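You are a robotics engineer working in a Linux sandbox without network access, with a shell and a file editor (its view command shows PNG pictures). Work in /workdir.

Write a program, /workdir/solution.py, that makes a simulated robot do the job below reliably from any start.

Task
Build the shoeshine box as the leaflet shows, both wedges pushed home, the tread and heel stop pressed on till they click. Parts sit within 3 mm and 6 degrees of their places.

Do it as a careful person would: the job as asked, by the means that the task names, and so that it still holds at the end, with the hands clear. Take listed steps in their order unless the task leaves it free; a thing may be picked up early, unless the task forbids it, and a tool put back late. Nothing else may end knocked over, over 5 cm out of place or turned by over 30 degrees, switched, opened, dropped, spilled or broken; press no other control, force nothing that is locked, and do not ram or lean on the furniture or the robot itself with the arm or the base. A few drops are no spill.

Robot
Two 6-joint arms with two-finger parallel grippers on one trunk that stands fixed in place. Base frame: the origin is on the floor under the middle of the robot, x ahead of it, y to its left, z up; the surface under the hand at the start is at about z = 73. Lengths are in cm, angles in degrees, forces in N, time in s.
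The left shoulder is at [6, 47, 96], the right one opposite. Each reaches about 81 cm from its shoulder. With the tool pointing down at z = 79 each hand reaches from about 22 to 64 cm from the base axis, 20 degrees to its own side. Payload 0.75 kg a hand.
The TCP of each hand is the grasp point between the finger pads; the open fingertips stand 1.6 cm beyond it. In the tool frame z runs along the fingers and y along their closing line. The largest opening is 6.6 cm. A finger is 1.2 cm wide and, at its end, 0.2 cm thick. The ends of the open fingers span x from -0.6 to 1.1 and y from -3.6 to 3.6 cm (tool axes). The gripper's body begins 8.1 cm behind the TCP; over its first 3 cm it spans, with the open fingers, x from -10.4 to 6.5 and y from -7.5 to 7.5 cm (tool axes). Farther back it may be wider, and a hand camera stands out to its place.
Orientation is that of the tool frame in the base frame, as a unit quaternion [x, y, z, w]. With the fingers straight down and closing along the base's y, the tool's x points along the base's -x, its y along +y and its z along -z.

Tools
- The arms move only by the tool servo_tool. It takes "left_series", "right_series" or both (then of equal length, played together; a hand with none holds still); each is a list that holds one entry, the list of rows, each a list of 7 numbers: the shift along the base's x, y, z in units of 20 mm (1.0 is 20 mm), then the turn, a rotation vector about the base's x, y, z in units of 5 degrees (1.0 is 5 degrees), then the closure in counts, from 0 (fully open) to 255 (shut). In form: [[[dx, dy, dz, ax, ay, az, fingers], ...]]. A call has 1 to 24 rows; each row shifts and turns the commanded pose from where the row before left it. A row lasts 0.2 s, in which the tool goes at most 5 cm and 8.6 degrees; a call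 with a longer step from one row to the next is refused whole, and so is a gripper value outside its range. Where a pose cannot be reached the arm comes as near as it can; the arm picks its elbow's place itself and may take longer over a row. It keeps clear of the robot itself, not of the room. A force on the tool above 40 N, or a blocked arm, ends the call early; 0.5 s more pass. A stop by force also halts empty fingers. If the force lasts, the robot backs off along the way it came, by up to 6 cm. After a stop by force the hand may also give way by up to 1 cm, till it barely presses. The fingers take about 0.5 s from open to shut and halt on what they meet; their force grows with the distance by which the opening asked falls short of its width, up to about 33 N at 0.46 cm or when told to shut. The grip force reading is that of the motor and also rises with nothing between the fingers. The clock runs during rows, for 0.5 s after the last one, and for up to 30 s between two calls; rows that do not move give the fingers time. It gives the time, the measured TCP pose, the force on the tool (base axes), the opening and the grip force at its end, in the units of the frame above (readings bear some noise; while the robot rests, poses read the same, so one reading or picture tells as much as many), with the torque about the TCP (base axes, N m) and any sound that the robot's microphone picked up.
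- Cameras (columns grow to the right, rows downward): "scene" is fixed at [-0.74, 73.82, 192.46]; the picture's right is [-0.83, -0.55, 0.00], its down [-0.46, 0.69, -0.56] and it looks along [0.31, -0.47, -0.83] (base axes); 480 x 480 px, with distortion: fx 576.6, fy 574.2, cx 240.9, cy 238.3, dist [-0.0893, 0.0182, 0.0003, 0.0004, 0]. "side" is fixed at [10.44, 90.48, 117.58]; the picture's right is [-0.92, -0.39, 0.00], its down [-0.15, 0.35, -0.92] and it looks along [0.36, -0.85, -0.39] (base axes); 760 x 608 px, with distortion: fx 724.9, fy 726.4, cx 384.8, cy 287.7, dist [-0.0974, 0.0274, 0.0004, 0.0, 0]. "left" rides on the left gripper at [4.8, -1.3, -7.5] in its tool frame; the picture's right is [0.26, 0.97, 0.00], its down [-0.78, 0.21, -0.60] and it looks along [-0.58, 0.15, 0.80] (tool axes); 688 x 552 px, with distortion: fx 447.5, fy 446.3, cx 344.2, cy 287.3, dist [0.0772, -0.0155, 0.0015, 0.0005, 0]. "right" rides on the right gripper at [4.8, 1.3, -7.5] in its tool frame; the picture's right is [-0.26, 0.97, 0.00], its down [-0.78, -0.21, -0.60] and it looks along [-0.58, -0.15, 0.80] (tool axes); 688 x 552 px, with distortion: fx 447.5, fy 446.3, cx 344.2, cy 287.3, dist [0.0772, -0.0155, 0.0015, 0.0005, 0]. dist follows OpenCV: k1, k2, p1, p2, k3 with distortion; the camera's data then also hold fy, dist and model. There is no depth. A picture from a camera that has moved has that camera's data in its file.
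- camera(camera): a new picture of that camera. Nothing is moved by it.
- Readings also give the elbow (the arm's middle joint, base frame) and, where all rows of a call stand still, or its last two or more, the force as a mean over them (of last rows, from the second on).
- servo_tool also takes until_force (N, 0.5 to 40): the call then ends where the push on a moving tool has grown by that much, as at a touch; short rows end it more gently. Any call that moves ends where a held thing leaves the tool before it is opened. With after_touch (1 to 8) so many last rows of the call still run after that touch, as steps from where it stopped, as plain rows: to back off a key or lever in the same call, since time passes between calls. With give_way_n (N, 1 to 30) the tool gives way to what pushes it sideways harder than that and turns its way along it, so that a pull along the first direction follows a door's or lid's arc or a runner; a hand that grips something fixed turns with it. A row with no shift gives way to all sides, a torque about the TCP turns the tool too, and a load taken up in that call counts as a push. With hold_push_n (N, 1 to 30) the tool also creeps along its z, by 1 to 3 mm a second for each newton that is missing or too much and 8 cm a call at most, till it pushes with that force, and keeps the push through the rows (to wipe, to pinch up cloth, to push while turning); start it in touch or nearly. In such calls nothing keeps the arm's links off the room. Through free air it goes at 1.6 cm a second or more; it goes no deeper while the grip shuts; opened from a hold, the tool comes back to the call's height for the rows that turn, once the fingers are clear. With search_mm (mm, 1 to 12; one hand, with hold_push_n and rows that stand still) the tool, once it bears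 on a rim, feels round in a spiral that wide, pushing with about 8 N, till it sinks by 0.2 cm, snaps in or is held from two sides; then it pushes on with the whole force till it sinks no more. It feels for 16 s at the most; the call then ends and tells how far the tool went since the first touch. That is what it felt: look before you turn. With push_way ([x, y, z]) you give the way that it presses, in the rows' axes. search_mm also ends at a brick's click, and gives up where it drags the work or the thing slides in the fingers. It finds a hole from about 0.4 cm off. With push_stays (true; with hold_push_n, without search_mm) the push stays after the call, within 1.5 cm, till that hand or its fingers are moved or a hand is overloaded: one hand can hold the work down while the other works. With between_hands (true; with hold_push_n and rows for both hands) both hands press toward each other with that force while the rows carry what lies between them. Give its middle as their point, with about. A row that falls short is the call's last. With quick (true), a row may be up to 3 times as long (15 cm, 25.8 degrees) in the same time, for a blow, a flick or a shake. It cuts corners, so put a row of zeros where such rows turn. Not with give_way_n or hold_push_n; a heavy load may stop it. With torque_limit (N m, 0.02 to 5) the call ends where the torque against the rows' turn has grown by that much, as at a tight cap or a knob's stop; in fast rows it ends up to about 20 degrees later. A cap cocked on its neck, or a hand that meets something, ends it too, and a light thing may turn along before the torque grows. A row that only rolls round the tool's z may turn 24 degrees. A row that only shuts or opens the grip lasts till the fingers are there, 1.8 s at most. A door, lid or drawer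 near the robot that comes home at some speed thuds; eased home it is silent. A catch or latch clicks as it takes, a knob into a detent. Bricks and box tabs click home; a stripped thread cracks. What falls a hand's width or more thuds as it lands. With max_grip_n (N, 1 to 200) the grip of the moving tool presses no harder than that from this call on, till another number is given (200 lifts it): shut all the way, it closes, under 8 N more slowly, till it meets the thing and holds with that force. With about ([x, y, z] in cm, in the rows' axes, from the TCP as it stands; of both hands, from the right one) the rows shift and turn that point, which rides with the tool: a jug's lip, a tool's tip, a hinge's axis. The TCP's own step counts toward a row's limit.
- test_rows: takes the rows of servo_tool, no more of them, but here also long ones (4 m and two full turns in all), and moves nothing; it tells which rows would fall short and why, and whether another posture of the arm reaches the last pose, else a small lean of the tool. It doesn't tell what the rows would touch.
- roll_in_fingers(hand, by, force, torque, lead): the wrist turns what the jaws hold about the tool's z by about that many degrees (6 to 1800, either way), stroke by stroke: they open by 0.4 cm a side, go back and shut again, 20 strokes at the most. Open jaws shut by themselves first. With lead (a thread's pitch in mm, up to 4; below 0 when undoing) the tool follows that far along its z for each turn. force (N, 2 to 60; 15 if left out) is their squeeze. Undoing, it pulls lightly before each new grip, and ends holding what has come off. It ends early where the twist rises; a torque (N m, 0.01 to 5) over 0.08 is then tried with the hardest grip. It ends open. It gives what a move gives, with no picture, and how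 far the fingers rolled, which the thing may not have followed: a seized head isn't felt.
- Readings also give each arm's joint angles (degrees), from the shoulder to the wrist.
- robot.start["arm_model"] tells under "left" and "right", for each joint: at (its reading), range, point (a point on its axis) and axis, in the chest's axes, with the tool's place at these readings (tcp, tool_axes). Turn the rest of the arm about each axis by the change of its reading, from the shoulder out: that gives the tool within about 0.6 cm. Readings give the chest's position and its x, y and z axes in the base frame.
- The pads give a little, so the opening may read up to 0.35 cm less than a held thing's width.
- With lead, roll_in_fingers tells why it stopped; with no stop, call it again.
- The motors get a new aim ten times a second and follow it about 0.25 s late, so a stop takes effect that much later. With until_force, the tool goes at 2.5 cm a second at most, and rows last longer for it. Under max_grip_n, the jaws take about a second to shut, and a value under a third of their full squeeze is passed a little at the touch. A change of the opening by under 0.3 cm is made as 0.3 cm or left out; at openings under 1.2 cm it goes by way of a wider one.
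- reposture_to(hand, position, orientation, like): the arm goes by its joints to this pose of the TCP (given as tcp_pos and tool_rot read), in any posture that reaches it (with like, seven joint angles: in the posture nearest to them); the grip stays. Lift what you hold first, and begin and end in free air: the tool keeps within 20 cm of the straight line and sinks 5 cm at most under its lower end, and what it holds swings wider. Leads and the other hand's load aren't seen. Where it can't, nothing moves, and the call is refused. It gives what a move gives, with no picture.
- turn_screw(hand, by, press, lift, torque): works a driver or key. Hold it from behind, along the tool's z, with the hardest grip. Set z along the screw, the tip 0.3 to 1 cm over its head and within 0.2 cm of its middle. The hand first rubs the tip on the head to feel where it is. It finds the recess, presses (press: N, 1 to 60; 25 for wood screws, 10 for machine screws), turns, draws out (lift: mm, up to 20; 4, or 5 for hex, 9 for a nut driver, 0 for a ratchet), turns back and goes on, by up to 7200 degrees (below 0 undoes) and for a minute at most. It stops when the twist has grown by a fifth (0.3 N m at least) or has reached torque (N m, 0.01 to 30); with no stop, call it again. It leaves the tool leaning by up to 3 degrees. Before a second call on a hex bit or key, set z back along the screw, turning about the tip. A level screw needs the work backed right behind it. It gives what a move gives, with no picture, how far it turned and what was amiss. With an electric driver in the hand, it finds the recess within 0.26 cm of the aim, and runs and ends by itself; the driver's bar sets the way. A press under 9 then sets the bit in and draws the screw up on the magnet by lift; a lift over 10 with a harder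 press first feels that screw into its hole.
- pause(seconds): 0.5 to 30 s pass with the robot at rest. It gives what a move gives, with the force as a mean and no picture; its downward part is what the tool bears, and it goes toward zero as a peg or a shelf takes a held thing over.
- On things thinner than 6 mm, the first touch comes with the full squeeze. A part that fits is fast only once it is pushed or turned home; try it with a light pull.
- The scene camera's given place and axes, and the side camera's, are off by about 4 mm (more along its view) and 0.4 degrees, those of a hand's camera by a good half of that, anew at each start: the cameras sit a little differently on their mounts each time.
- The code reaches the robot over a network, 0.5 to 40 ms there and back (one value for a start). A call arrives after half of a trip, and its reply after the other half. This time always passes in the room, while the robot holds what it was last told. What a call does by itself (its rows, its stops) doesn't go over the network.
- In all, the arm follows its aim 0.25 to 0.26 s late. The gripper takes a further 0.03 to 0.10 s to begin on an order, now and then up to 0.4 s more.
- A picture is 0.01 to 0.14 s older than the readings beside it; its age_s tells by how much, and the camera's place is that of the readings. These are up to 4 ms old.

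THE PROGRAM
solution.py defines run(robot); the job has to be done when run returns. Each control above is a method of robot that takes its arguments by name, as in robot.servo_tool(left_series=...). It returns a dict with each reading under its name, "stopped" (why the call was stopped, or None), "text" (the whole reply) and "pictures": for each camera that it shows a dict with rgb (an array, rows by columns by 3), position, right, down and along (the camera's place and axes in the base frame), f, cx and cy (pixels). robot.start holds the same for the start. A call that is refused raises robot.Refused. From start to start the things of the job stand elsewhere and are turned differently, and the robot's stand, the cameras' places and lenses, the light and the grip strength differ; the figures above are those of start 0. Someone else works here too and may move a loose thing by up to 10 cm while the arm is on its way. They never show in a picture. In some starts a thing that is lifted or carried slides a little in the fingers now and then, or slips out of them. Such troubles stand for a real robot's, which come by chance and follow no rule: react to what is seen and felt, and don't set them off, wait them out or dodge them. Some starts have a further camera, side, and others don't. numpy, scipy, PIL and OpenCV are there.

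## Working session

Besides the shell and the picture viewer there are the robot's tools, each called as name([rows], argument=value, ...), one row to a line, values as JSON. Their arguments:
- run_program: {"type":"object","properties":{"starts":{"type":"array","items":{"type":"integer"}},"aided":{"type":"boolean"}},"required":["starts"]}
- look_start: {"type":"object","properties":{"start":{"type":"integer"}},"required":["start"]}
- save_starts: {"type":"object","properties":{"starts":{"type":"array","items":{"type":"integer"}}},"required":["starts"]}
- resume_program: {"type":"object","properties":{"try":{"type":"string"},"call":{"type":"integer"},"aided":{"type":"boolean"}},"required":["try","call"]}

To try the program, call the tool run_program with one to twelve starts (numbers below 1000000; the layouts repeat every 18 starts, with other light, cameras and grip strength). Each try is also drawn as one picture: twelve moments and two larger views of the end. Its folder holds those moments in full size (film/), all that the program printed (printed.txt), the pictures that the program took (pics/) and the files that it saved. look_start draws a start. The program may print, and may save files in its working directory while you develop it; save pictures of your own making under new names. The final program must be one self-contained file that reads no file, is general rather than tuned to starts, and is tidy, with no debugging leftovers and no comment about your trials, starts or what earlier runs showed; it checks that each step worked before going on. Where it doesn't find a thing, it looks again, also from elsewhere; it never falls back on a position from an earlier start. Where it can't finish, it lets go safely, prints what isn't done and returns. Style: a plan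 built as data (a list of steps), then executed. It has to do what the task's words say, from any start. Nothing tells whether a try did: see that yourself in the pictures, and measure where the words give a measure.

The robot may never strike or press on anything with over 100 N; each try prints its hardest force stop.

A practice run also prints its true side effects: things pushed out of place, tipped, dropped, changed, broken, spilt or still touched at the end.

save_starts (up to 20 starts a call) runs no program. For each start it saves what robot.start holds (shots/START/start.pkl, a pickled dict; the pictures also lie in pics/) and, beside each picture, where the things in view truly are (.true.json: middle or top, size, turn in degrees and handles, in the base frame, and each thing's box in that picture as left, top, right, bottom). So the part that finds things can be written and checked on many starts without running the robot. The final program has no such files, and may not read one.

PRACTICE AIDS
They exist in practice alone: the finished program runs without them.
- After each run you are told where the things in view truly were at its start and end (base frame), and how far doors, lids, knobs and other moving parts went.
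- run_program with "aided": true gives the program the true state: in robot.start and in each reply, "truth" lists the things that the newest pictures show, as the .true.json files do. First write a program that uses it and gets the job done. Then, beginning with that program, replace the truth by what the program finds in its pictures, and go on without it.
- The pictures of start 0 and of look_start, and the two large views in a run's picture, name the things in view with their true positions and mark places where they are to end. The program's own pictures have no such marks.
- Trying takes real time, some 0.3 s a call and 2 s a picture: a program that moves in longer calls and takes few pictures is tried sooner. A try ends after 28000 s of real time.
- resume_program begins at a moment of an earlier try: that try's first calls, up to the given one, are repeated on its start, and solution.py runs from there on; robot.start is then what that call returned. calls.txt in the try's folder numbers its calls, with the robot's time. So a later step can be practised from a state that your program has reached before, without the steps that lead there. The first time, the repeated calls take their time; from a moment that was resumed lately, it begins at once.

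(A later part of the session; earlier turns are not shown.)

```bash
cd /workdir; grep -n "grasp" runs/021_start28/out.txt | head -3; sed -i "s/r'\\\\d+ +grasp'/r'\\\\[?\\\\d+\\\\]? +grasp'/; s/r'\\\\d+ +closed'/r'\\\\[?\\\\d+\\\\]? +closed'/; s/int(l.split()\[0\])/int(l.split()[0].strip('[]'))/g; s/\[-1\].split()\[0\])/[-1].split()[0].strip('[]'))/" /tmp/q.py; cat /tmp/q.py | sed -n 8,10p; timeout 500 python /tmp/q.py
```

```text
18:  75   at grasp [ 0.12 -0.01  0.01 -0.13 -0.08  0.06]
24:  97  grasp left end board 6.17 3.0 [ 0.68 -0.18 -0.71] [ 0.07 -0.7  -0.71] [ 45.82  49.77  50.89  40.51  46.61 -55.25]
26: 104   at grasp [-0.1  -0.04 -0.   -0.11  0.06 -0.25]
            g=[l for l in txt if re.match(r'\[?\d+\]? +grasp',l) and int(l.split()[0].strip('[]'))<i][-1]
            c=int([l for l in txt if re.match(r'\[?\d+\]? +closed',l) and int(l.split()[0].strip('[]'))<i][-1].split()[0].strip('[]'))
            print(run,i,g[:110]); print('    since closed',round(r['clock']-L[c][2]['clock'],1),r['stopped'][:18])Traceback (most recent call last):
  File "/tmp/q.py", line 8, in <module>
    g=[l for l in txt if re.match(r'\[?\d+\]? +grasp',l) and int(l.split()[0].strip('[]'))<i][-1]
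      ~~~~~~~~~~~~~~~~~~~~~~~~~~~~~~~~~~~~~~~~~~~~~~~~~~~~~~~~~~~~~~~~~~~~~~~~~~~~~~~~~~~~~~~^^^^
IndexError: list index out of range
```

```bash
cd /workdir; sed -i "s/r'\\\\\[?/r' *\\\\[?/g" /tmp/q.py; timeout 500 python /tmp/q.py
```

```text
021_start28 586  570  grasp left bridge 2.69 5.5 [ 0.02 -0.25 -0.97] [ 0.02 -0.26 -0.97] [ 44.13  41.96  57.06  14.37  69.14 1
    since closed 8.0 stopped in row 14 
      583 2 [30.84, -1.89, 75.53] 5.45 31.6 [-3.6, 7.3, 0.3]
      584 6 [30.78, -1.78, 76.11] 5.45 32.0 [-2.9, 3.9, -2.6]
      585 8 [30.74, -1.71, 79.12] 5.45 32.1 [3.5, -6.9, -4.5]
      586 21 [41.64, 3.39, 101.53] 0.0 23.9 [-12.8, 12.3, -6.3]
024_start43 1096 1083  grasp right tread 4.88 4.4 [-0.01  0.61 -0.79] [ 0.03  0.61 -0.79] [ 48.3   42.12  53.01  25.77  59.46 1
    since closed 8.7 stopped in row 18 
      1093 2 [42.75, -31.79, 77.15] 3.41 30.9 [-3.0, -0.1, 0.5]
      1094 6 [42.77, -31.79, 78.05] 3.41 30.6 [-2.6, 0.6, -2.2]
      1095 8 [42.72, -31.84, 81.4] 3.41 31.0 [2.4, -0.2, -4.5]
      1096 24 [46.25, -8.35, 99.19] 0.0 25.9 [-4.0, -2.9, -1.9]
024_start44 120   77  grasp right bridge 1.0 5.5 [ 0.  0. -1.] [ 0.  0. -1.] [ 63.52  45.02  82.13   1.61  52.34 -21.22]
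    since closed 14.1 stopped in row 6 (
      117 24 [42.28, 11.87, 76.14] 2.01 33.6 [11.6, -5.7, -4.0]
      118 24 [41.78, 11.33, 76.23] 2.48 32.4 [-8.9, 13.8, 7.6]
      119 3 [41.77, 11.29, 76.25] 2.48 33.7 [4.3, 1.8, -0.7]
      120 16 [40.16, 9.54, 76.74] 0.0 25.9 [-2.7, 2.0, -0.3]
027_start78 1194 1181  grasp right heel stop 5.22 4.0 [-0.15  0.36 -0.92] [-0.06  0.92 -0.38] [28.86 29.07 93.68 80.76 58.07 62
    since closed 6.1 stopped in row 4 (
      1191 2 [27.49, -5.07, 74.96] 3.91 32.3 [1.7, 1.7, 0.5]
      1192 6 [27.46, -5.09, 75.78] 3.89 32.2 [-1.0, -0.1, -3.6]
      1193 8 [27.38, -5.15, 79.2] 3.89 31.6 [2.3, 2.6, -2.8]
      1194 24 [26.66, -6.52, 84.63] 0.0 24.1 [2.7, 3.5, 0.8]
028_start83 561  550  grasp left divider 2.67 0.9 [-0.11  0.49 -0.87] [ 0.5  -0.02 -0.87] [ 65.03  54.2   57.01 -28.08  57.65 
    since closed 3.8 stopped in row 6 (
      559 2 [45.24, 28.87, 79.23] 0.8 33.6 [-1.0, -0.1, -0.4]
      560 6 [45.22, 28.89, 80.01] 0.8 33.3 [5.5, -3.3, -2.9]
      561 8 [45.25, 28.94, 83.29] 0.0 26.5 [-3.9, 2.6, 0.2]
028_start84 897  884  grasp right footrest 5.97 4.0 [-0.17 -0.34 -0.92] [-0.25  0.29 -0.92] [ 37.57  29.53 120.42  38.73  37.2
    since closed 9.9 stopped in row 18 
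      894 2 [28.45, -43.0, 74.57] 4.08 30.9 [2.7, 1.4, 2.4]
      895 6 [28.22, -43.07, 75.38] 4.06 31.4 [-0.8, 0.5, -5.9]
      896 8 [28.04, -43.23, 78.7] 4.06 30.7 [0.0, -0.2, -5.2]
      897 24 [43.23, -28.45, 101.89] 0.0 24.0 [-0.2, 0.1, 0.1]
028_start85 1092 1076  grasp right footrest 3.61 4.0 [-0.25  0.55 -0.79] [ 0.01  0.61 -0.79] [ 42.69  42.64  54.35  28.72  58.6
    since closed 11.2 stopped in row 4 (
      1089 6 [39.64, -30.38, 74.9] 4.03 33.0 [3.2, 0.9, -6.6]
      1090 8 [39.52, -30.44, 78.13] 4.03 33.0 [3.1, 0.3, -5.3]
      1091 24 [45.08, 0.37, 104.2] 3.93 28.9 [-15.5, -13.7, -7.2]
      1092 6 [46.56, 1.59, 98.72] 0.0 23.9 [6.4, 5.3, 2.1]
028_start85 1291 1276  grasp left footrest 2.92 4.0 [-0.   -0.61 -0.79] [ 0.08 -0.6  -0.79] [ 35.24  35.4   67.    34.28  54.43
    since closed 10.9 stopped in row 3 (
      1288 6 [32.84, 20.67, 75.58] 4.05 33.1 [-1.6, 1.2, -5.0]
      1289 8 [32.71, 20.68, 78.7] 4.05 33.4 [2.0, -1.7, -7.6]
      1290 24 [48.25, 5.26, 101.2] 4.03 32.8 [0.7, -2.0, 3.5]
      1291 4 [49.64, 4.88, 98.04] 0.0 19.2 [9.1, -6.0, 2.8]
028_start86 485  472  grasp left side board 20.35 1.84 [-0.71  0.06 -0.71] [ 0.71 -0.   -0.71] [  31.4    37.51  114.15 -112.1
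    since closed 16.9 stopped in row 18 
      482 6 [20.83, 27.01, 78.12] 1.78 33.1 [2.1, -1.8, -6.7]
      483 8 [20.81, 26.99, 81.56] 1.78 32.9 [0.5, -0.2, -2.9]
      485 24 [31.26, 34.22, 96.36] 0.0 25.7 [-5.2, 1.4, -1.7]
028_start91 1161 1147  grasp right heel stop 4.57 4.0 [-0.28  0.53 -0.8 ] [-0.06  0.79 -0.61] [32.74 24.8  90.33 60.28 52.24 81
    since closed 3.9 stopped in row 7 (
      1159 2 [30.74, -16.71, 74.92] 3.89 32.8 [1.1, -0.3, 0.7]
      1160 6 [30.69, -16.7, 75.67] 3.89 32.5 [2.4, 0.9, -3.6]
      1161 8 [30.7, -16.58, 79.18] 0.0 25.3 [-1.0, 0.1, -0.4]
```

```bash
cd /workdir; cat > /tmp/q.py <<'EOF'
exec(open('/workdir/dev/lab.py').read())
track('028_start85','box floor',0,1500)
track('028_start85','pillar',900,1500)
track('028_start85','footrest',900,1500)
track('028_start85','bridge',900,1500)
EOF
timeout 500 python /tmp/q.py; grep "site\|stock" runs/028_start85/out.txt | cut -c1-330
```

```text
8 box floor [60.9, 12.7, 73.8] 87.0 0
196 box floor [47.0, 2.9, 73.8] 89.0 0
1097 box floor [49.3, 5.0, 73.8] 98.0 0
903 pillar [55.7, -39.3, 75.8] 11.0 0
903 pillar [34.1, -38.7, 75.8] -160.0 0
970 pillar [47.0, 8.1, 94.5] 101.0 1
981 pillar [47.2, 7.7, 92.7] 101.0 0
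988 pillar [47.3, 7.8, 93.0] 101.0 0
999 pillar [47.1, 7.8, 91.3] 101.0 0
1032 pillar [47.2, -2.1, 94.7] -16.0 2
1043 pillar [47.1, -2.2, 92.7] -16.0 0
1061 pillar [47.1, -2.1, 91.3] -16.0 0
1097 pillar [48.6, 10.0, 91.3] 109.0 0
1097 pillar [50.0, 0.1, 91.3] -7.0 0
1197 pillar [48.9, 9.7, 91.5] 112.0 11
1209 pillar [49.2, 10.1, 91.6] 112.0 13
1297 pillar [48.8, 10.8, 91.7] 114.0 19
1297 pillar [-3.4, -59.2, 1.5] -39.0 90
1369 pillar [48.6, 9.9, 94.4] 145.0 1
1380 pillar [48.7, 9.9, 92.8] 145.0 0
1398 pillar [48.7, 9.9, 91.3] 145.0 0
903 footrest [39.8, -28.7, 73.6] 115.0 0
1097 footrest [37.2, -0.4, 73.6] 107.0 180
1175 footrest [36.1, -0.7, 73.6] 107.0 180
1197 footrest [49.8, 4.7, 95.8] 98.0 165
1209 footrest [31.3, 49.2, 106.5] 7.0 168
1235 footrest [32.8, 18.7, 76.2] -90.0 179
1244 footrest [32.9, 18.5, 73.6] -89.0 180
1261 footrest [32.6, 20.4, 76.4] 90.0 179
1270 footrest [32.6, 20.4, 73.6] 90.0 180
1297 footrest [66.3, -6.1, 78.1] 177.0 150
903 bridge board [47.1, 2.9, 88.9] -91.0 0
1097 bridge board [49.3, 5.1, 88.9] -82.0 0
  66 site 21.0 [46.4  3. ] 91.0 from [60.94 12.45] -93.28 to -89.0 True
 105 site 19.5 [46.4  3. ] 91.0 from [60.94 12.45] -93.28 to -89.0 True
 140 site 18.0 [46.4  3. ] 91.0 from [60.94 12.45] -93.28 to -89.0 True
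 178 site 15.0 [46.4  3. ] 86.0 from [60.94 12.45] -93.28 to -94.0 False
 202 site 11.5 [46.96  2.66] 88.55 from [46.96  2.66] -91.45 to -91.45 False
1146    stock [('side board', 0.85, 492), ('side board', 0.88, 361), ('divider', 0.91, 332), ('divider', 0.92, 334), ('end board', 0.81, 424), ('end board', 0.79, 295), ('floor', 0.83, 714), ('bridge', 0.82, 580), ('pillar', 0.71, 258), ('pillar', 0.62, 366), ('wedge', 0.87, 211), ('wedge', 0.79, 98)]
1232    stock [('side board', 0.91, 207), ('side board', 0.84, 134), ('divider', 0.91, 139), ('divider', 0.95, 154), ('end board', 0.83, 220), ('end board', 0.86, 36), ('floor', 0.85, 322), ('bridge', 0.81, 267), ('pillar', 0.23, 64), ('pillar', 0.57, 186), ('wedge', 0.86, 122), ('wedge', 0.85, 14)]
1345    stock [('side board', 0.85, 494), ('side board', 0.88, 373), ('divider', 0.91, 340), ('divider', 0.91, 335), ('end board', 0.76, 410), ('end board', 0.82, 319), ('floor', 0.83, 731), ('bridge', 0.82, 614), ('pillar', 0.21, 249), ('pillar', 0.08, 321), ('wedge', 0.82, 174), ('wedge', 0.81, 103)]
1473    stock [('side board', 0.86, 477), ('side board', 0.88, 348), ('divider', 0.91, 336), ('divider', 0.92, 335), ('end board', 0.77, 412), ('end board', 0.8, 269), ('floor', 0.82, 719), ('bridge', 0.84, 596), ('pillar', 0.68, 251), ('pillar', 0.08, 331), ('wedge', 0.83, 161), ('wedge', 0.82, 100)]
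```

```bash
cd /workdir; cat > /tmp/q.py <<'EOF'
exec(open('/workdir/dev/lab.py').read())
run='028_start85'; L=logof(run)
A=aims_of(L)
for a,b,h,c,boxck in ((1091,1092,'right',1088,1066),(1195,1196,'left',1192,1146),(1290,1291,'left',1287,1232)):
    shop=ck(run,boxck); arm=shop.rig.arms[h]
    tr=[t for i in range(c,c-12,-1) for t in L[i][2].get('truth',[]) if t['name']=='footrest'][0]
    fp=frame(turn(Z,tr['yaw']),np.array(tr['centre'])-FOOTREST.middle)
    tool=arm.linkage.forward(readq(L[c][2],h)); grasp=inverse(tool)@fp
    print('call',a,'footrest',tr['centre'],tr['yaw'],'box',shop.box[0].pose[:3,3])
    aim=A[a-1][h]
    for i in (a,b):
        for k,row in enumerate(L[i][1][h+'_series'][0]):
            aim=nudged(aim,np.array(row[:6])*ROW_UNITS)
            q=arm.nominal.solve(aim)
            load=-arm.nominal.twists(q, carry(arm.nominal.forward(q), -12 * Z))[2]
            q=q+SAG[0]+SAG[1]*load
            T=arm.linkage.forward(q); P=carry(T@grasp,FOOTREST.skin)
            g=min((t.distance(P).min(),t.kind.name) for t in shop.box)
            print(i,k,q.round(1),T[:3,3],'lowest',P[:,2].min().round(1),'gap %.1f %s'%g)
        q=readq(L[i][2],h); T=arm.linkage.forward(q); P=carry(T@grasp,FOOTREST.skin)
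        print('   read',q.round(1),T[:3,3],'lowest',P[:,2].min().round(1))
EOF
timeout 500 python /tmp/q.py
```

```text
call 1091 footrest [39.7, -28.6, 73.6] 115.0 box [40.75  2.72 74.69]
1091 0 [  9.3  28.6 111.1  39.   59.4  44.9] [ 39.51 -30.7   80.89] lowest 78.9 gap 9.9 side board
1091 1 [  9.   25.4 111.9  38.2  61.5  46.4] [ 39.14 -30.91  82.86] lowest 80.9 gap 10.2 side board
1091 2 [  8.7  22.1 112.6  37.4  63.5  47.9] [ 38.67 -31.16  84.77] lowest 82.8 gap 10.5 bridge
1091 3 [  8.4  18.9 113.4  36.5  65.6  49.5] [ 38.1  -31.43  86.63] lowest 84.6 gap 10.3 bridge
1091 4 [  8.1  15.6 114.2  35.7  67.6  51. ] [ 37.43 -31.74  88.42] lowest 86.4 gap 10.6 bridge
1091 5 [  7.8  12.3 115.   34.9  69.7  52.5] [ 36.68 -32.07  90.14] lowest 88.2 gap 11.2 bridge
1091 6 [  7.4   9.1 115.8  34.   71.8  54.1] [ 35.85 -32.42  91.79] lowest 89.8 gap 11.6 bridge
1091 7 [  9.7  11.8 111.   33.6  71.7  58.4] [ 37.75 -31.05  91.93] lowest 89.7 gap 10.1 bridge
1091 8 [ 11.7  13.4 106.9  33.1  71.7  62.7] [ 39.25 -29.67  92.47] lowest 90.1 gap 8.4 bridge
1091 9 [ 13.8  15.  102.9  32.6  71.6  67.1] [ 40.65 -28.18  93.04] lowest 90.5 gap 6.9 bridge
1091 10 [15.8 16.6 98.8 32.1 71.6 71.4] [ 41.94 -26.57  93.65] lowest 90.9 gap 5.1 bridge
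1091 11 [17.9 18.2 94.7 31.6 71.5 75.8] [ 43.11 -24.87  94.29] lowest 91.4 gap 3.3 bridge
1091 12 [19.9 19.8 90.7 31.1 71.5 80.1] [ 44.14 -23.07  94.97] lowest 92.0 gap 2.5 bridge
1091 13 [22.  21.4 86.6 30.7 71.5 84.5] [ 45.04 -21.19  95.67] lowest 92.6 gap 1.8 wedge
1091 14 [24.  23.  82.6 30.2 71.4 88.8] [ 45.8  -19.24  96.4 ] lowest 93.3 gap 1.0 end board
1091 15 [26.1 24.6 78.5 29.7 71.4 93.2] [ 46.41 -17.23  97.17] lowest 94.1 gap 1.9 end board
1091 16 [28.1 26.2 74.4 29.2 71.3 97.5] [ 46.87 -15.17  97.96] lowest 94.9 gap 1.9 pillar
1091 17 [ 30.2  27.8  70.4  28.7  71.3 101.9] [ 47.18 -13.07  98.77] lowest 95.8 gap 1.6 pillar
1091 18 [ 32.2  29.4  66.3  28.2  71.2 106.2] [ 47.32 -10.95  99.61] lowest 96.7 gap 2.7 pillar
1091 19 [ 34.3  31.   62.3  27.7  71.2 110.6] [ 47.3   -8.82 100.47] lowest 97.7 gap 3.8 pillar
1091 20 [ 36.3  32.5  58.2  27.3  71.1 114.9] [ 47.12  -6.68 101.35] lowest 98.7 gap 5.0 pillar
1091 21 [ 38.4  34.1  54.1  26.8  71.1 119.3] [ 46.78  -4.56 102.25] lowest 99.8 gap 5.7 pillar
1091 22 [ 40.4  35.7  50.1  26.3  71.1 123.6] [ 46.27  -2.46 103.16] lowest 100.9 gap 6.8 pillar
1091 23 [ 42.5  37.3  46.   25.8  71.  128. ] [ 45.6   -0.4  104.08] lowest 102.1 gap 8.0 pillar
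   read [ 43.   36.6  46.   25.   71.6 128.3] [ 45.16  -0.4  104.67] lowest 102.6
1092 0 [ 42.6  38.8  47.5  26.3  69.1 126.7] [ 45.84   0.   101.85] lowest 99.8 gap 5.7 pillar
1092 1 [ 42.7  40.3  48.2  26.7  67.1 125.7] [ 46.2    0.44 100.09] lowest 98.0 gap 3.9 pillar
1092 2 [ 42.8  41.8  48.9  27.1  65.2 124.6] [46.53  0.84 98.3 ] lowest 96.2 gap 2.1 pillar
1092 3 [ 42.8  43.3  49.7  27.5  63.2 123.6] [46.82  1.18 96.5 ] lowest 94.4 gap 0.3 pillar
1092 4 [ 42.8  43.3  49.7  27.5  63.2 123.6] [46.82  1.18 96.5 ] lowest 94.4 gap 0.3 pillar
1092 5 [ 42.8  42.3  49.3  27.4  63.3 123.7] [46.94  1.15 97.74] lowest 95.8 gap 1.6 pillar
   read [ 42.8  41.3  48.1  26.6  65.3 125. ] [46.72  0.85 99.22] lowest 97.2
call 1195 footrest [36.1, -0.7, 73.6] 107.0 box [43.17  4.08 74.61]
1195 0 [ 54.8  40.4  82.3  12.4  36.5 152.2] [35.99 -0.93 80.3 ] lowest 78.3 gap 2.2 end board
1195 1 [ 54.8  38.7  82.   11.9  38.5 152.8] [35.97 -0.92 81.93] lowest 79.9 gap 2.2 end board
1195 2 [ 54.8  37.   81.7  11.5  40.5 153.4] [35.94 -0.86 83.55] lowest 81.6 gap 2.2 end board
1195 3 [ 53.7  33.9  84.6  10.7  42.2 149.3] [35.96  1.08 84.6 ] lowest 82.3 gap 2.9 divider
1195 4 [ 52.8  30.8  86.8   9.9  44.  145.3] [36.08  2.68 86.03] lowest 83.6 gap 3.3 divider
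1195 5 [ 51.8  27.8  89.    9.1  45.7 141.4] [36.13  4.33 87.4 ] lowest 84.7 gap 4.2 divider
1195 6 [ 50.8  24.7  91.2   8.3  47.4 137.5] [36.1   6.03 88.71] lowest 85.8 gap 5.4 divider
1195 7 [ 49.9  21.6  93.4   7.5  49.2 133.6] [36.    7.77 89.95] lowest 86.8 gap 6.1 bridge
1195 8 [ 48.9  18.5  95.6   6.8  50.9 129.6] [35.82  9.54 91.13] lowest 87.8 gap 5.8 bridge
1195 9 [ 47.7  20.8  90.4   8.1  54.4 130.3] [37.25  8.8  91.95] lowest 88.7 gap 4.9 bridge
1195 10 [ 46.5  21.5  86.    9.3  57.9 130.7] [38.45  8.42 93.63] lowest 90.6 gap 4.8 bridge
1195 11 [ 45.2  22.3  81.5  10.5  61.3 131.2] [39.59  8.15 95.35] lowest 92.5 gap 4.6 end board
1195 12 [ 44.   23.   77.1  11.7  64.8 131.7] [40.65  7.99 97.11] lowest 94.4 gap 4.7 pillar
1195 13 [ 42.8  23.7  72.7  13.   68.3 132.1] [41.63  7.95 98.9 ] lowest 96.4 gap 5.1 pillar
1195 14 [ 41.5  24.5  68.2  14.2  71.8 132.6] [ 42.52   8.03 100.71] lowest 98.3 gap 5.6 pillar
1195 15 [ 40.3  25.2  63.8  15.4  75.3 133. ] [ 43.32   8.21 102.54] lowest 100.3 gap 6.9 pillar
1195 16 [ 39.1  25.9  59.4  16.6  78.8 133.5] [ 44.03   8.51 104.36] lowest 102.3 gap 8.5 pillar
1195 17 [ 37.9  26.7  55.   17.8  82.3 134. ] [ 44.64   8.93 106.18] lowest 104.2 gap 10.2 pillar
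1195 18 [ 38.   29.6  52.7  17.8  81.4 133.9] [ 45.59   7.97 104.82] lowest 102.8 gap 8.7 pillar
1195 19 [ 38.2  32.6  50.4  17.8  80.7 133.8] [ 46.43   7.1  103.38] lowest 101.4 gap 7.3 pillar
1195 20 [ 38.3  35.6  48.2  17.8  80.  133.7] [ 47.22   6.27 101.88] lowest 99.9 gap 5.8 pillar
1195 21 [ 38.5  38.5  45.9  17.8  79.3 133.6] [ 47.97   5.48 100.33] lowest 98.3 gap 4.3 pillar
1195 22 [ 38.6  41.5  43.7  17.7  78.6 133.5] [48.69  4.76 98.72] lowest 96.7 gap 2.6 pillar
1195 23 [ 38.7  44.4  41.4  17.7  77.9 133.4] [49.34  4.07 97.06] lowest 95.1 gap 1.0 pillar
   read [ 38.4  44.8  39.2  17.4  80.  134.1] [49.57  4.45 97.77] lowest 95.8
1196 0 [ 38.7  44.4  41.4  17.7  77.9 133.4] [49.34  4.07 97.06] lowest 95.1 gap 1.0 pillar
1196 1 [ 38.6  43.5  41.8  17.7  78.  133.5] [49.28  4.26 97.77] lowest 95.8 gap 1.7 pillar
   read [ 38.4  45.1  38.8  17.1  80.3 134.1] [49.65  4.5  97.72] lowest 95.7
call 1290 footrest [32.6, 20.4, 73.6] 90.0 box [43.19  4.07 74.62]
1290 0 [ 27.6  20.3 129.2  77.9  35.5  49. ] [33.42 19.41 80.88] lowest 78.7 gap 3.9 end board
1290 1 [ 27.1  18.6 127.   74.3  37.9  53.4] [34.27 18.77 82.78] lowest 80.4 gap 3.2 end board
1290 2 [ 26.6  17.  124.8  70.8  40.4  57.7] [35.02 18.31 84.68] lowest 82.1 gap 2.9 end board
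1290 3 [ 26.2  15.3 122.5  67.3  42.9  62.1] [35.68 18.01 86.57] lowest 83.8 gap 3.8 end board
1290 4 [ 25.7  13.7 120.3  63.8  45.3  66.4] [36.27 17.88 88.44] lowest 85.7 gap 5.4 end board
1290 5 [ 25.2  12.1 118.1  60.2  47.8  70.8] [36.8 17.9 90.3] lowest 87.5 gap 5.1 bridge
1290 6 [ 24.7  10.4 115.9  56.7  50.3  75.1] [37.27 18.08 92.12] lowest 89.4 gap 4.6 bridge
1290 7 [ 24.3   8.8 113.6  53.2  52.7  79.4] [37.7  18.41 93.92] lowest 91.3 gap 4.8 bridge
1290 8 [ 23.8   7.2 111.4  49.7  55.2  83.8] [38.09 18.87 95.7 ] lowest 93.3 gap 5.8 bridge
1290 9 [ 23.3   5.5 109.2  46.1  57.7  88.1] [38.45 19.48 97.45] lowest 95.3 gap 6.6 end board
1290 10 [ 22.9   3.9 107.   42.6  60.1  92.5] [38.78 20.21 99.2 ] lowest 97.3 gap 7.7 end board
1290 11 [ 24.1   7.3 102.8  41.6  60.8  95.3] [39.92 18.88 98.93] lowest 97.0 gap 6.5 pillar
1290 12 [25.2  9.4 98.6 40.6 61.4 98.2] [41.   17.65 99.54] lowest 97.6 gap 5.8 pillar
1290 13 [ 26.2  11.6  94.4  39.6  62.  101. ] [ 42.01  16.39 100.13] lowest 98.2 gap 5.3 pillar
1290 14 [ 27.3  13.7  90.2  38.7  62.7 103.9] [ 42.95  15.11 100.69] lowest 98.7 gap 5.2 pillar
1290 15 [ 28.4  15.8  86.   37.7  63.3 106.7] [ 43.81  13.81 101.23] lowest 99.3 gap 5.4 pillar
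1290 16 [ 29.4  17.9  81.8  36.7  64.  109.6] [ 44.6   12.51 101.76] lowest 99.8 gap 5.8 pillar
1290 17 [ 30.5  20.1  77.6  35.7  64.6 112.5] [ 45.31  11.19 102.26] lowest 100.3 gap 6.3 pillar
1290 18 [ 31.6  22.2  73.5  34.7  65.2 115.3] [ 45.95   9.88 102.73] lowest 100.8 gap 6.7 pillar
1290 19 [ 32.6  24.3  69.3  33.7  65.9 118.2] [ 46.5    8.56 103.19] lowest 101.3 gap 7.2 pillar
1290 20 [ 33.7  26.4  65.1  32.7  66.5 121. ] [ 46.98   7.25 103.63] lowest 101.7 gap 7.6 pillar
1290 21 [ 34.8  28.5  60.9  31.8  67.1 123.9] [ 47.38   5.94 104.04] lowest 102.2 gap 8.0 pillar
1290 22 [ 34.9  30.2  62.3  32.4  64.9 122.6] [ 47.71   5.55 101.85] lowest 99.9 gap 5.9 pillar
1290 23 [ 35.   31.8  62.9  33.   62.9 121.4] [ 48.12   5.15 100.09] lowest 98.2 gap 4.1 pillar
   read [ 35.4  31.5  61.7  32.3  64.  122.4] [ 47.89   4.92 101.  ] lowest 99.1
1291 0 [ 35.1  33.4  63.6  33.5  60.9 120.3] [48.49  4.79 98.31] lowest 96.4 gap 2.3 pillar
1291 1 [ 35.2  35.   64.2  34.1  58.9 119.1] [48.82  4.48 96.51] lowest 94.6 gap 0.5 pillar
1291 2 [ 35.2  35.   64.2  34.1  58.9 119.1] [48.82  4.48 96.51] lowest 94.6 gap 0.5 pillar
1291 3 [ 35.1  34.1  63.8  34.   59.  119.2] [48.95  4.5  97.65] lowest 95.7 gap 1.6 pillar
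   read [ 35.   34.5  62.7  33.3  59.5 119.5] [49.24  4.51 97.84] lowest 96.0
```

```bash
cd /workdir; grep SLID runs/02[1-8]*/out.txt | sed 's/runs\///; s/\/out.txt//' | cut -c1-150
```

```text
021_start27: 399   SLID 0.25 0.86 [ 0.08  0.01 -1.35 -0.07 -0.33  0.32]
021_start28: 216   SLID 0.28 0.89 [-0.12  1.14 -0.32  4.91  0.53 -0.05]
021_start28:1153   SLID 0.25 0.78 [-0.03 -0.05 -0.67 -4.67 -2.79  0.2 ]
021_start30: 252   SLID 0.28 0.79 [-0.03  0.7  -0.28  2.99  0.04 -0.04]
021_start30:1369   SLID 0.43 0.6 [ 0.04 -0.02  0.17  3.37 -0.07  0.23]
021_start32: 599   SLID 0.49 0.65 [ 0.26  0.43 -0.22  1.77 -0.52  0.51]
024_start36:1450   SLID heel stop 0.52 0.69 [-0.05 -0.31 -0.06 -7.28  0.01 -0.31]
024_start39:  91   SLID tread 0.38 0.61 [-0.32 -0.83 -1.6  -2.32  1.07  0.35]
024_start39:1012   SLID bridge 0.42 0.97 [ 0.25  0.1  -0.59  0.82 -0.33 -0.06]
024_start39:1117   SLID bridge 0.46 0.97 [ 0.14 -0.07 -0.48 -0.42 -0.7   0.14]
024_start40: 437   SLID side board 0.53 0.86 [ 0.01  0.03 -0.    0.28  0.08  0.24]
024_start40: 530   SLID side board 0.14 0.68 [  0.05   0.19  -0.15   5.69 -15.85   2.25]
024_start40: 597   SLID side board 0.45 0.69 [ 0.24 -0.24  1.96  1.66 15.21  1.75]
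024_start44: 592   SLID divider 0.44 0.76 [ 0.03 -0.01 -0.69  0.79 -0.75  0.09]
024_start44:1234   SLID footrest 0.31 0.6 [-0.01  0.16 -0.41 -0.45 -0.16  0.32]
025_start46: 947   SLID footrest 0.35 0.68 [-0.04 -0.03  0.02 -4.6   0.17  0.74]
025_start47: 922   SLID pillar 0.47 0.63 [ 0.03  0.   -0.    0.68  0.83 -0.88]
025_start50: 450   SLID side board 0.58 0.83 [ 0.01 -0.26 -0.    0.01  0.   -0.05]
025_start57:1433   SLID heel stop 0.44 0.74 [ 0.02 -0.05 -0.04  7.74  0.38  1.06]
026_start63:1127   SLID footrest 0.57 0.76 [-0.05  0.01  0.    0.19  0.19  0.35]
026_start63:1235   SLID heel stop 0.41 0.65 [-0.02 -0.45 -0.08  4.82  0.94 -0.01]
027_start74:1012   SLID footrest 0.43 0.74 [ 0.04  0.03 -0.   -0.19 -0.3  -0.53]
027_start78:1043   SLID footrest 0.48 0.75 [-0.   -0.04  0.06 -1.59 -0.04 -0.61]
028_start84: 149   SLID end board 0.47 0.86 [ 0.04 -0.51 -1.06 -0.8  -0.29  0.09]
028_start84:1141   SLID heel stop 0.45 0.76 [ 0.01 -0.   -0.19 -1.5   0.07  0.65]
028_start85:1203   SLID footrest 0.14 0.79 [  0.15  -0.67  -0.67 -15.83  -2.44  -0.45]
028_start91: 204   SLID end board 0.47 0.85 [ 0.06 -0.05 -0.5   0.48 -0.46 -0.24]
028_start91:1134   SLID heel stop 0.53 0.78 [ 0.17 -0.33 -0.36 -4.16 -3.12  0.73]
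```

```bash
cd /workdir; cat src/10_parts.py | sed -n 1,193p
```

```text
# ---------------------------------------------------------------- the kit

UPRIGHT = frame(turn(X, 90))
GRAIN, HALO = 0.1, 4.0


class Prism:
    """Outlines (the first with the solid inside, the others holes) drawn out along z, with an optional round edge."""

    def __init__(self, loops, low, high, pose=frame(), radius=0.0, spacing=0.35, sharp=(True, True)):
        loops = [np.asarray(loop, float) for loop in loops]
        turning = [cv2.contourArea(loop.astype(np.float32), True) > 0 for loop in loops]
        self.loops = [loop if (k == 0) == turning[k] else loop[::-1] for k, loop in enumerate(loops)]
        self.low, self.high, self.pose, self.radius, self.spacing, self.sharp = low, high, pose, radius, spacing, sharp
        self.starts = np.vstack(self.loops)
        self.ends = np.vstack([np.roll(loop, -1, 0) for loop in self.loops])
        self.box = np.array([np.r_[loops[0].min(0), low], np.r_[loops[0].max(0), high]])
        self.corner = self.box[0, :2] - HALO
        solid = np.zeros(((np.ptp(self.box, axis=0)[1::-1] + 2 * HALO) / GRAIN).astype(int), np.uint8)
        corners = [np.round((loop - self.corner) / GRAIN * 16).astype(np.int32) for loop in loops]
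        cv2.fillPoly(solid, corners, 1, shift=4)
        outside, inside = (cv2.distanceTransform(m, cv2.DIST_L2, 5) for m in (1 - solid, solid))
        self.field = (outside - np.maximum(inside - 1, 0)) * GRAIN

    def edges(self):
        """Rows of point, direction, the two faces' normals, length, radius, and whether the edge is sharp."""
        rows = []

        def add(start, end, first, second, sharp):
            length = np.linalg.norm(end - start)
            count = max(1, round(length / self.spacing))
            rows.extend(np.r_[start + (end - start) * (k + 0.5) / count, unit(end - start), first, second,
                              length / count, self.radius, sharp and not self.radius] for k in range(count))

        for loop in self.loops:
            steps = np.roll(loop, -1, 0) - loop
            normals = unit(np.c_[steps[:, 1], -steps[:, 0], np.zeros(len(loop))])
            for point, step, normal, before in zip(loop, steps, normals, np.roll(normals, 1, 0)):
                add(np.r_[point, self.high], np.r_[point + step, self.high], normal, Z, self.sharp[1])
                add(np.r_[point, self.low], np.r_[point + step, self.low], normal, -Z, self.sharp[0])
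                add(np.r_[point, self.low], np.r_[point, self.high], normal, before, normal @ before < 0.8)
        rows = np.array(rows)
        rows[:, :12] = (rows[:, :12].reshape(-1, 3) @ self.pose[:3, :3].T).reshape(-1, 12)
        rows[:, :3] += self.pose[:3, 3]
        return rows

    def distance(self, points):
        """Signed distance of points given in the frame of the part."""
        p = carry(inverse(self.pose), points)
        cell = np.round((p[:, :2] - self.corner) / GRAIN).astype(int)
        kept = np.clip(cell, 0, np.array(self.field.shape[::-1]) - 1)
        flat = self.field[kept[:, 1], kept[:, 0]] + np.abs(cell - kept).max(1) * GRAIN
        tall = np.maximum(self.low - p[:, 2], p[:, 2] - self.high)
        outside = np.hypot(np.maximum(flat, 0), np.maximum(tall, 0))
        return outside + np.minimum(np.maximum(flat, tall), 0) - self.radius

    def hides(self, eye, points):
        """Which of the points the prism hides from the eye, all in the frame of the part."""
        back = inverse(self.pose)
        eye = carry(back, eye)
        rays = carry(back, points) - eye + 1e-9
        walls = np.sort((self.box[None] - eye) / rays[:, None], 1)
        enter, leave = np.maximum(walls[:, 0].max(1), 0), np.minimum(walls[:, 1].min(1), 1)
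        hidden = enter < leave
        ray = rays[hidden, :2]
        a, b = self.starts - eye[:2], self.ends - eye[:2]
        side_a, side_b = (ray[:, :1] * c[:, 1] - ray[:, 1:] * c[:, 0] for c in (a, b))
        crossing = (side_a > 0) != (side_b > 0)
        where = (a[:, 0] * b[:, 1] - a[:, 1] * b[:, 0]) / np.where(crossing, side_b - side_a, 1)
        before = (crossing & (where < enter[hidden, None] + 1e-9)).sum(1)
        within = (crossing & (where < leave[hidden, None])).sum(1) - before
        hidden[hidden] = (before % 2 == 1) | (within > 0)
        return hidden


def oblong(length, width, x=0.0, y=0.0):
    return np.array([(1, -1), (1, 1), (-1, 1), (-1, -1)]) * (length / 2, width / 2) + (x, y)


def disc(diameter, x=0.0, y=0.0, sides=16):
    a = np.arange(sides) * 2 * np.pi / sides
    return np.c_[np.cos(a), np.sin(a)] * diameter / (1 + np.cos(np.pi / sides)) + (x, y)


def mirrored(half, axis=0):
    half = np.array(half, float)
    return np.vstack([half, half[::-1] * ((-1, 1), (1, -1))[axis]])


def notch(x, width, mouth, depth, lead=0.15):
    """A notch in an outline that runs toward +x along its lower edge, or toward -x along its upper edge."""
    s = np.sign(depth)
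    w, c = s * width / 2, s * lead
    return [(x - w - c, mouth), (x - w, mouth + c), (x - w, mouth + depth),
            (x + w, mouth + depth), (x + w, mouth + c), (x + w + c, mouth)]


def board(half, thickness, holes=()):
    return [Prism([mirrored(half), *holes], -thickness / 2, thickness / 2, UPRIGHT)]


def peg(diameter, low, high, x=0.0):
    return Prism([disc(diameter - 0.2, x)], low + 0.1, high - 0.1, radius=0.1, spacing=0.15)


class Kind:
    """A sort of thing: its shape as it sits in the box, its colour, the rolls about its x with which it
    can lie, and the turns that leave it the same: about its z, and over about its x."""

    def __init__(self, name, prisms, colour=None, rolls=(0,), turns=(0, 180), over=(0,), count=1):
        self.name, self.prisms, self.colour, self.rolls, self.count = name, prisms, colour, rolls, count
        self.edges = np.vstack([prism.edges() for prism in prisms])
        points = self.edges[:, :3] + unit(self.edges[:, 6:9] + self.edges[:, 9:12]) * self.edges[:, 13:14]
        self.skin = points[np.unique(np.round(points / 0.6), axis=0, return_index=True)[1]]
        self.hull = points[ConvexHull(points).vertices]
        self.middle, self.half = (points.min(0) + points.max(0)) / 2, np.ptp(points, axis=0) / 2
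        self.reach = np.linalg.norm(points - self.middle, axis=1).max()
        centre = frame(place=self.middle)
        self.twins = np.array([centre @ frame(turn(X, b) @ turn(Z, a)) @ inverse(centre) for b in over for a in turns])

    def distance(self, points):
        return np.min([prism.distance(points) for prism in self.prisms], 0)

    def resting(self, rotation, height=TABLE):
        """The pose with this turn in which it lies at a height, its middle over the origin."""
        place = -rotation @ self.middle
        return frame(rotation, (place[0], place[1], height - (self.hull @ rotation[2]).min()))


SOLE = [(-9.2, 0.95), (-8.9, 1.55), (-8.5, 2.0), (-8, 2.3), (-7, 2.53), (-6, 2.6), (-5, 2.6), (-4, 2.53), (-3, 2.35),
        (-2, 2.1), (-1, 2.0), (0, 2.05), (1, 2.2), (2, 2.45), (3, 2.7), (4, 2.85), (5, 2.9), (6, 2.8), (7, 2.5),
        (8, 1.95), (9.2, 0.9)]
TREAD_END = [(1.9, -2.2), (2.5, -2.04), (2.94, -1.6), (3.1, -1.0), (3.1, 1.0), (2.94, 1.6), (2.5, 2.04), (1.9, 2.2)]

FLOOR = Kind("floor", [Prism([oblong(28, 16), oblong(1.32, 7.15, 11.5), oblong(1.32, 7.15, -11.5)], 0, 1.7)], "brown")
END = Kind("end board", board(
    [(3.35, -1.2), (3.5, -1.05), (3.5, 0), (8, 0), (8, 7), *notch(6.2, 1.0, 7, -3.55), (4.75, 7),
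     (2.75, 13.5), (1.5, 13.5), (1.5, 17.4), (1.2, 17.7)], 1.2, [oblong(1.1, 1.36, 0, 15.53)]), "tan", (0, 90), count=2)
SIDE = Kind("side board", board(
    [*notch(11.5, 1.32, 0, 3.5), (14, 0), (14, 7), *notch(3.8, 1.0, 7, -3.5)], 0.9), "red", (0, 90, 180), count=2)
DIVIDER = Kind("divider", board([*notch(6.2, 1.0, 0, 3.5), (8, 0), (8, 7)], 0.9), "tan", (0, 90, 180), count=2)
BRIDGE = Kind("bridge", [Prism(
    [mirrored([(15.7, -2.75), (16.5, -1.95), (16.5, 1.95), (15.7, 2.75)]), oblong(1.4, 3.15, 11.5),
     oblong(1.4, 3.15, -11.5), disc(1.32, 5), disc(1.32, -5)], 0, 1.4)], "brown", (0, 90), over=(0, 180))
WEDGE = Kind("wedge", [Prism(
    [[(-2.8, 0), (2.8, 0), (2.8, 0.6), (2.65, 0.77), (-2.8, 1.55)]], -0.5, 0.5, UPRIGHT, spacing=0.15)],
    "red", (0, 90, -90, 180), (0,), count=2)
PILLAR = Kind("pillar", [
    peg(1.2, -1.1, 4.5), Prism([disc(2.48, sides=24)], 0.8, 2.6, spacing=0.2, sharp=(False, False)),
    Prism([disc(3.0, sides=32)], 0, 0.5, sharp=(True, False)),
    Prism([disc(3.0, sides=32)], 2.9, 3.4, sharp=(False, True))], "tan", (0, 90), range(0, 360, 15), (0, 180), 2)
FOOTREST = Kind("footrest", [Prism(
    [mirrored(SOLE, 1), disc(1.27, 5), disc(1.27, -5), disc(0.55, 2.8), disc(0.55, 7.2),
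     disc(0.55, -7.6, 1.3), disc(0.55, -7.6, -1.3)], 0, 1.2)], "grey", turns=(0,), over=(0, 180))
TREAD = Kind("tread", [Prism([mirrored(TREAD_END)], 0, 0.7, spacing=0.2),
                       peg(0.5, -0.8, 0.2, 2.2), peg(0.5, -0.8, 0.2, -2.2)], "black", (0, 180))
HEEL = Kind("heel stop", [Prism([oblong(3.6, 1.0)], 0.2, 1.2, radius=0.2, spacing=0.15),
                          peg(0.5, -0.8, 0.2, 1.3), peg(0.5, -0.8, 0.2, -1.3)], "brass", (90, 180, 0))
SLOTS = list(zip((SIDE, SIDE, DIVIDER, DIVIDER, END, END), np.arange(-2.5, 3) * 5.4))
CHEEKS = [(y + side * (kind.half[1] + 0.45) + dy, z) for kind, y in SLOTS for side in (-1, 1)
          for dy, z in ((-0.4, 0.8), (-0.4, 3.2), (0.4, 3.2), (0.4, 0.8))]
RACK = Kind("rack", [Prism([oblong(16, 31)], 0, 0.8),
                     Prism([[(-15, 0.4), *CHEEKS, (15, 0.4)]], -3, 3, frame(np.c_[Y, Z, X]))])
TRAY = Kind("fittings board", [
    Prism([oblong(20, 17), disc(1.32, -6, 5.5), disc(1.32, 2, 5.5)], 0, 1.4),
    Prism([oblong(2.7, 2.7, -4.5, -4)], 1.4, 2.4), Prism([oblong(1.9, 1.6, 5.5, -4)], 1.4, 2.4)], "grey", turns=(0,))
PLATFORM = Kind("platform", [Prism([oblong(14, 120, 11.2)], 78.3, 83.3, spacing=20)])


@dataclass(eq=False)
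class Thing:
    kind: Kind
    pose: np.ndarray
    seat: np.ndarray = None
    home: bool = False

    @property
    def middle(self):
        return carry(self.pose, self.kind.middle)

    def distance(self, points):
        return self.kind.distance(carry(inverse(self.pose), points))

    @property
    def skin(self):
        return carry(self.pose, self.kind.skin)


def stocked_rack():
    """The rack with the six boards that stand in it at first."""
    return [Thing(kind, at(0, y, 0.8) @ kind.resting(np.eye(3))) for kind, y in SLOTS] + [Thing(RACK, at(z=TABLE))]
```

```bash
cd /workdir; cat > /tmp/e1.py <<'EOF'
exec(open('/tmp/ed.py').read())
sub('40', '''        """The length of a path, in which steps count more where a load could fall off the table."""
        return (1 + (inland - arm.linkage.forward(path)[:, 0, 3]).clip(0)).sum()
''', '''        """The length of a path, in which steps count more where a load could fall off the table or graze a thing."""
        near = (FAR - gaps(path)[:, 0]) ** 2 if arm.held else 0
        return (1 + near + (inland - arm.linkage.forward(path)[:, 0, 3]).clip(0)).sum()
''')
sub('40', '4 if arm.held else 1), key=risk', '6 if arm.held else 1), key=risk')
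sub('60', '(-5, 0, 0.5)], 3.1, 1.1)', '(-5, 0, 0.5)], 4.3, 1.1)')
EOF
python /tmp/e1.py; bash dev/cut.sh 028_start86 300 900 "fit \|seen\|stock" 190 | head -120
```

```text
 316 mouth 1.67 [-0.01 -0.41 -0. -0.01 -0.41 0. ]
 318 dipped [0.05 0.08 -0.06 -0.01 -0.08 0.02]
 319 pecked 0.86 [0.06 -0.31 -0. 0.06 -0.32 0. ] [-5.2, 3.2, -3.7]
 320 pushed 0.09 [0.06 -0.02 -0. 0.06 -0.03 0. ] [-2.1, 2.5, -1.2]
 321 pushed 0.08 [-0. 0.01 -0.01 -0. 0.01 0.01] [4.0, -2.1, 1.7]
 322 pushed 0.07 [-0.1 0.28 -0.03 -0.1 0.28 0.03] [-4.3, 3.2, 0.1]
 331 MISFIT end board [0.03 -0.07 0.04 0.03 -0.06 0.06] [-0.22 0.1 -0.03] 0.76
 331 ==== checkpoint put in the side board no. 1 clock 786.8 cpu 220
 340 hint side board 0.74 [0.04 -0.08 0. ]
 340 grasp left side board 2.13 0.9 [0.04 0.5 -0.87] [0. -0.5 -0.87] [37.07 46.05 72.11 37.1 48.7 -72.01]
 347 at grasp [0.07 0.01 0.03 -0.05 -0.16 0.13]
 348 closed 0.81 0.9 [0.08 0.02 0.03 -0.14 -0.23 0.1 ]
 377 mouth 3.91 [-0. -0.03 -0.02 -0. -0.03 0.02]
 378 dip 0.5 0.5
 378 pecked 3.0 [-0.08 -0.08 -0.02 -0.08 -0.05 0.02] [0.0, 0.3, -2.2]
 381 pushed 1.96 [-0.04 -0.03 -0.02 -0.04 -0.03 0.02] [-2.8, 1.6, -2.1]
 382 pushed 1.11 [-0.09 -0.07 -0.03 -0.09 -0.05 0.03] [-1.3, -0.9, -2.0]
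 383 pushed 0.25 [-0.03 -0.07 -0.04 -0.03 -0.04 0.04] [5.0, -3.6, -1.7]
 384 pushed -0.02 [-0.06 -0.01 -0.05 -0.06 -0.04 0.05] [-6.1, 4.8, -0.9]
 394 MISFIT side board [-0.06 0.01 -0. -0.06 -0.03 -0.06] [-0.06 -0.15 0.1 ] 0.76
 394 ==== checkpoint put in the side board no. 2 clock 929.7 cpu 230
 404 hint side board 0.74 [0.07 -0.06 -0.04]
 404 direct inf stop 17.89 [56.26 23.83 73. ]
 404 grasp left side board 17.63 0.9 [-0.07 -0.71 -0.7 ] [-0. -0.71 -0.71] [1.21 47.46 79.19 56.46 65.43 -117.21]
put in the side board no. 2: the left arm stopped: left hand out of reach, approached as far as the arm can
 412 ==== checkpoint put in the side board no. 2 clock 976.2 cpu 236
 466 hint side board 0.8 [-0.02 0.05 0.03]
 466 hint bridge 0.9 [-0.01 0.01 0.03]
 466 hint fittings board 0.85 [-0.03 -0. 0.06]
 466 hint footrest 0.86 [-0. -0.01 0.01]
 466 hint divider 0.89 [0. 0.01 -0.01]
 466 hint divider 0.84 [-0. -0. -0.02]
 466 hint tread 0.94 [-0.05 0.01 0. ]
 466 hint wedge 0.88 [-0.02 0.04 -0.01]
 466 hint wedge 0.91 [-0.02 0.02 -0. ]
 466 hint pillar 0.64 [-0.01 0.01 -0. ]
 466 found pillar [0.71 0.66] [30.23 -23.08 75.8 ] [0. 0. 1.]
 466 hint pillar 0.61 [0. -0.02 0.04]
 466 scan pillar 0.61 [0. -0.02 0.04]
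 466 scan pillar 0.61 [0. -0.02 0.04]
 466 found pillar [0.68 0.64] [32.7 -13.43 75.83] [0. 0.01 1. ]
 466 hint heel stop 0.64 [-0.01 -0.01 -0.01]
 466 found heel stop [0.71 0.68] [50.4 -19.69 74.96] [0. 1. -0.]
 466 ==== checkpoint put in the side board no. 2 clock 1085.1 cpu 295
 472 hint side board 0.79 [0.01 0.02 0.04]
 472 direct inf stop 21.43 [52.76 13.74 73. ]
 472 grasp left side board 20.35 1.84 [-0.71 0.06 -0.71] [0.71 -0. -0.71] [31.4 37.51 114.15 -112.17 26.41 142.33]
 480 at grasp [0.02 0. 0.04 0.09 -0.1 0.13]
 481 closed 1.78 1.84 [0.03 -0.01 0.04 0.03 -0.25 0.03]
put in the side board no. 2: the left arm finds no way
 484 ==== checkpoint put in the side board no. 2 clock 1183.8 cpu 334
 485 heard thud
put in the side board no. 2: the left arm stopped: stopped in row 18 (left hand): the held thing left the tool; the commanded pose is now the measured one
 485 ==== checkpoint put in the side board no. 2 clock 1192.2 cpu 334
 538 hint side board 0.82 [0.01 -0.01 -0.01]
 538 hint bridge 0.91 [0.02 -0.01 0.02]
 538 hint fittings board 0.84 [0.02 0.01 -0.01]
 538 hint footrest 0.86 [-0. 0.01 -0.01]
 538 hint divider 0.81 [0. 0.02 -0.03]
 538 hint tread 0.95 [0.01 -0. 0.01]
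 538 hint wedge 0.89 [0.01 -0.03 0. ]
 538 hint wedge 0.9 [-0. 0. -0.]
 538 hint pillar 0.63 [0.01 0.01 -0.01]
 538 found pillar [0.7 0.65] [30.24 -23.07 75.79] [0. -0. 1.]
 538 hint pillar 0.62 [0. 0. 0.04]
 538 found pillar [0.69 0.63] [32.7 -13.42 75.87] [0. 0.02 1. ]
 538 hint heel stop 0.67 [0. 0.01 0.02]
 538 found heel stop [0.74 0.67] [50.4 -19.68 74.99] [0.01 1. -0.01]
 538 hint side board 0.04 [-0.18 0.11 -0. ]
 538 scan side board 0.05 [2.52 -3.28 -0.02]
 538 scan side board 0.1 [2.95 -2.06 -0.04]
 538 scan side board 0.12 [3.15 -1.31 -0.01]
 538 scan side board 0.12 [3.15 -1.31 -0.01]
 538 scan side board 0.12 [3.15 -1.31 -0.01]
 538 found side board [0.19 0.82] [27.31 37.3 76.61] [0.22 0.97 -0.01]
 538 ==== checkpoint put in the side board no. 2 clock 1297.4 cpu 394
 538 move aside divider [32.2 40.05 77.28]
 546 hint divider 0.82 [0.03 -0.13 -0.02]
 546 direct inf stop 1.98 [49.95 24.64 73. ]
 546 grasp left divider 0.43 0.9 [0.01 0.13 -0.99] [-0.13 0. -0.99] [24.25 44.64 73.43 8.03 70.49 22.9 ]
 552 at grasp [0.05 0.02 0.06 0.12 -0.07 0.1 ]
 553 closed 0.81 0.9 [0.05 0.02 0.07 0.12 -0.05 -0.06]
 571 hint divider 0.92 [0.04 -0.12 -0.07]
 577 hint side board 0.17 [0.2 0.2 -0. ]
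 577 scan side board 0.74 [-0.24 -0.89 -0.21]
 577 scan side board 0.74 [-0.24 -0.89 -0.21]
 577 scan side board 0.74 [-0.24 -0.89 -0.21]
 577 scan side board 0.74 [-0.24 -0.89 -0.21]
 577 scan side board 0.74 [-0.24 -0.89 -0.21]
 577 direct inf stop inf False
put in the side board no. 2: no hand gets at the side board
 577 ==== checkpoint put in the side board no. 2 clock 1416.2 cpu 416
 629 hint side board 0.82 [0. -0.01 -0. ]
 629 hint bridge 0.9 [-0. -0.01 -0.01]
 629 hint side board 0.86 [-0.05 -0.03 -0. ]
 629 hint fittings board 0.86 [-0.02 -0.02 0.02]
 629 hint footrest 0.85 [0. -0.01 0.01]
 629 hint divider 0.89 [-0.04 0.01 0.04]
 629 hint divider 0.83 [0.01 -0.02 0. ]
 629 hint tread 0.94 [-0.01 -0. -0.01]
 629 hint wedge 0.89 [0. -0.01 0.01]
 629 hint wedge 0.81 [0.03 -0.03 -0.01]
 629 hint pillar 0.66 [-0.01 -0.01 -0. ]
 629 found pillar [0.73 0.69] [30.23 -23.08 75.79] [0. 0. 1.]
 629 hint pillar 0.63 [-0.01 -0. -0.06]
 629 found pillar [0.7 0.65] [32.69 -13.42 75.81] [0. 0.01 1. ]
 629 hint heel stop 0.46 [0. -0.01 -0.01]
 629 scan heel stop 0.46 [0. -0.01 -0.01]
 629 scan heel stop 0.46 [0. -0.01 -0.01]
 629 found heel stop [0.53 0.66] [50.38 -19.69 75.01] [-0. 1. -0.]
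 629 ==== checkpoint put in the side board no. 2 clock 1537.6 cpu 457
 637 hint side board 0.83 [0.07 0.01 -0.02]
 637 direct inf stop inf False
put in the side board no. 2: no hand gets at the side board
 637 ==== checkpoint end clock 1587.2 cpu 471
rss 525 NOT DONE ['put in the side board no. 2', 'put in the divider no. 1', 'put in the divider no. 2', 'put in the bridge', 'put in the wedge no. 1', 'put in the wedge no. 2', 'push the we
```

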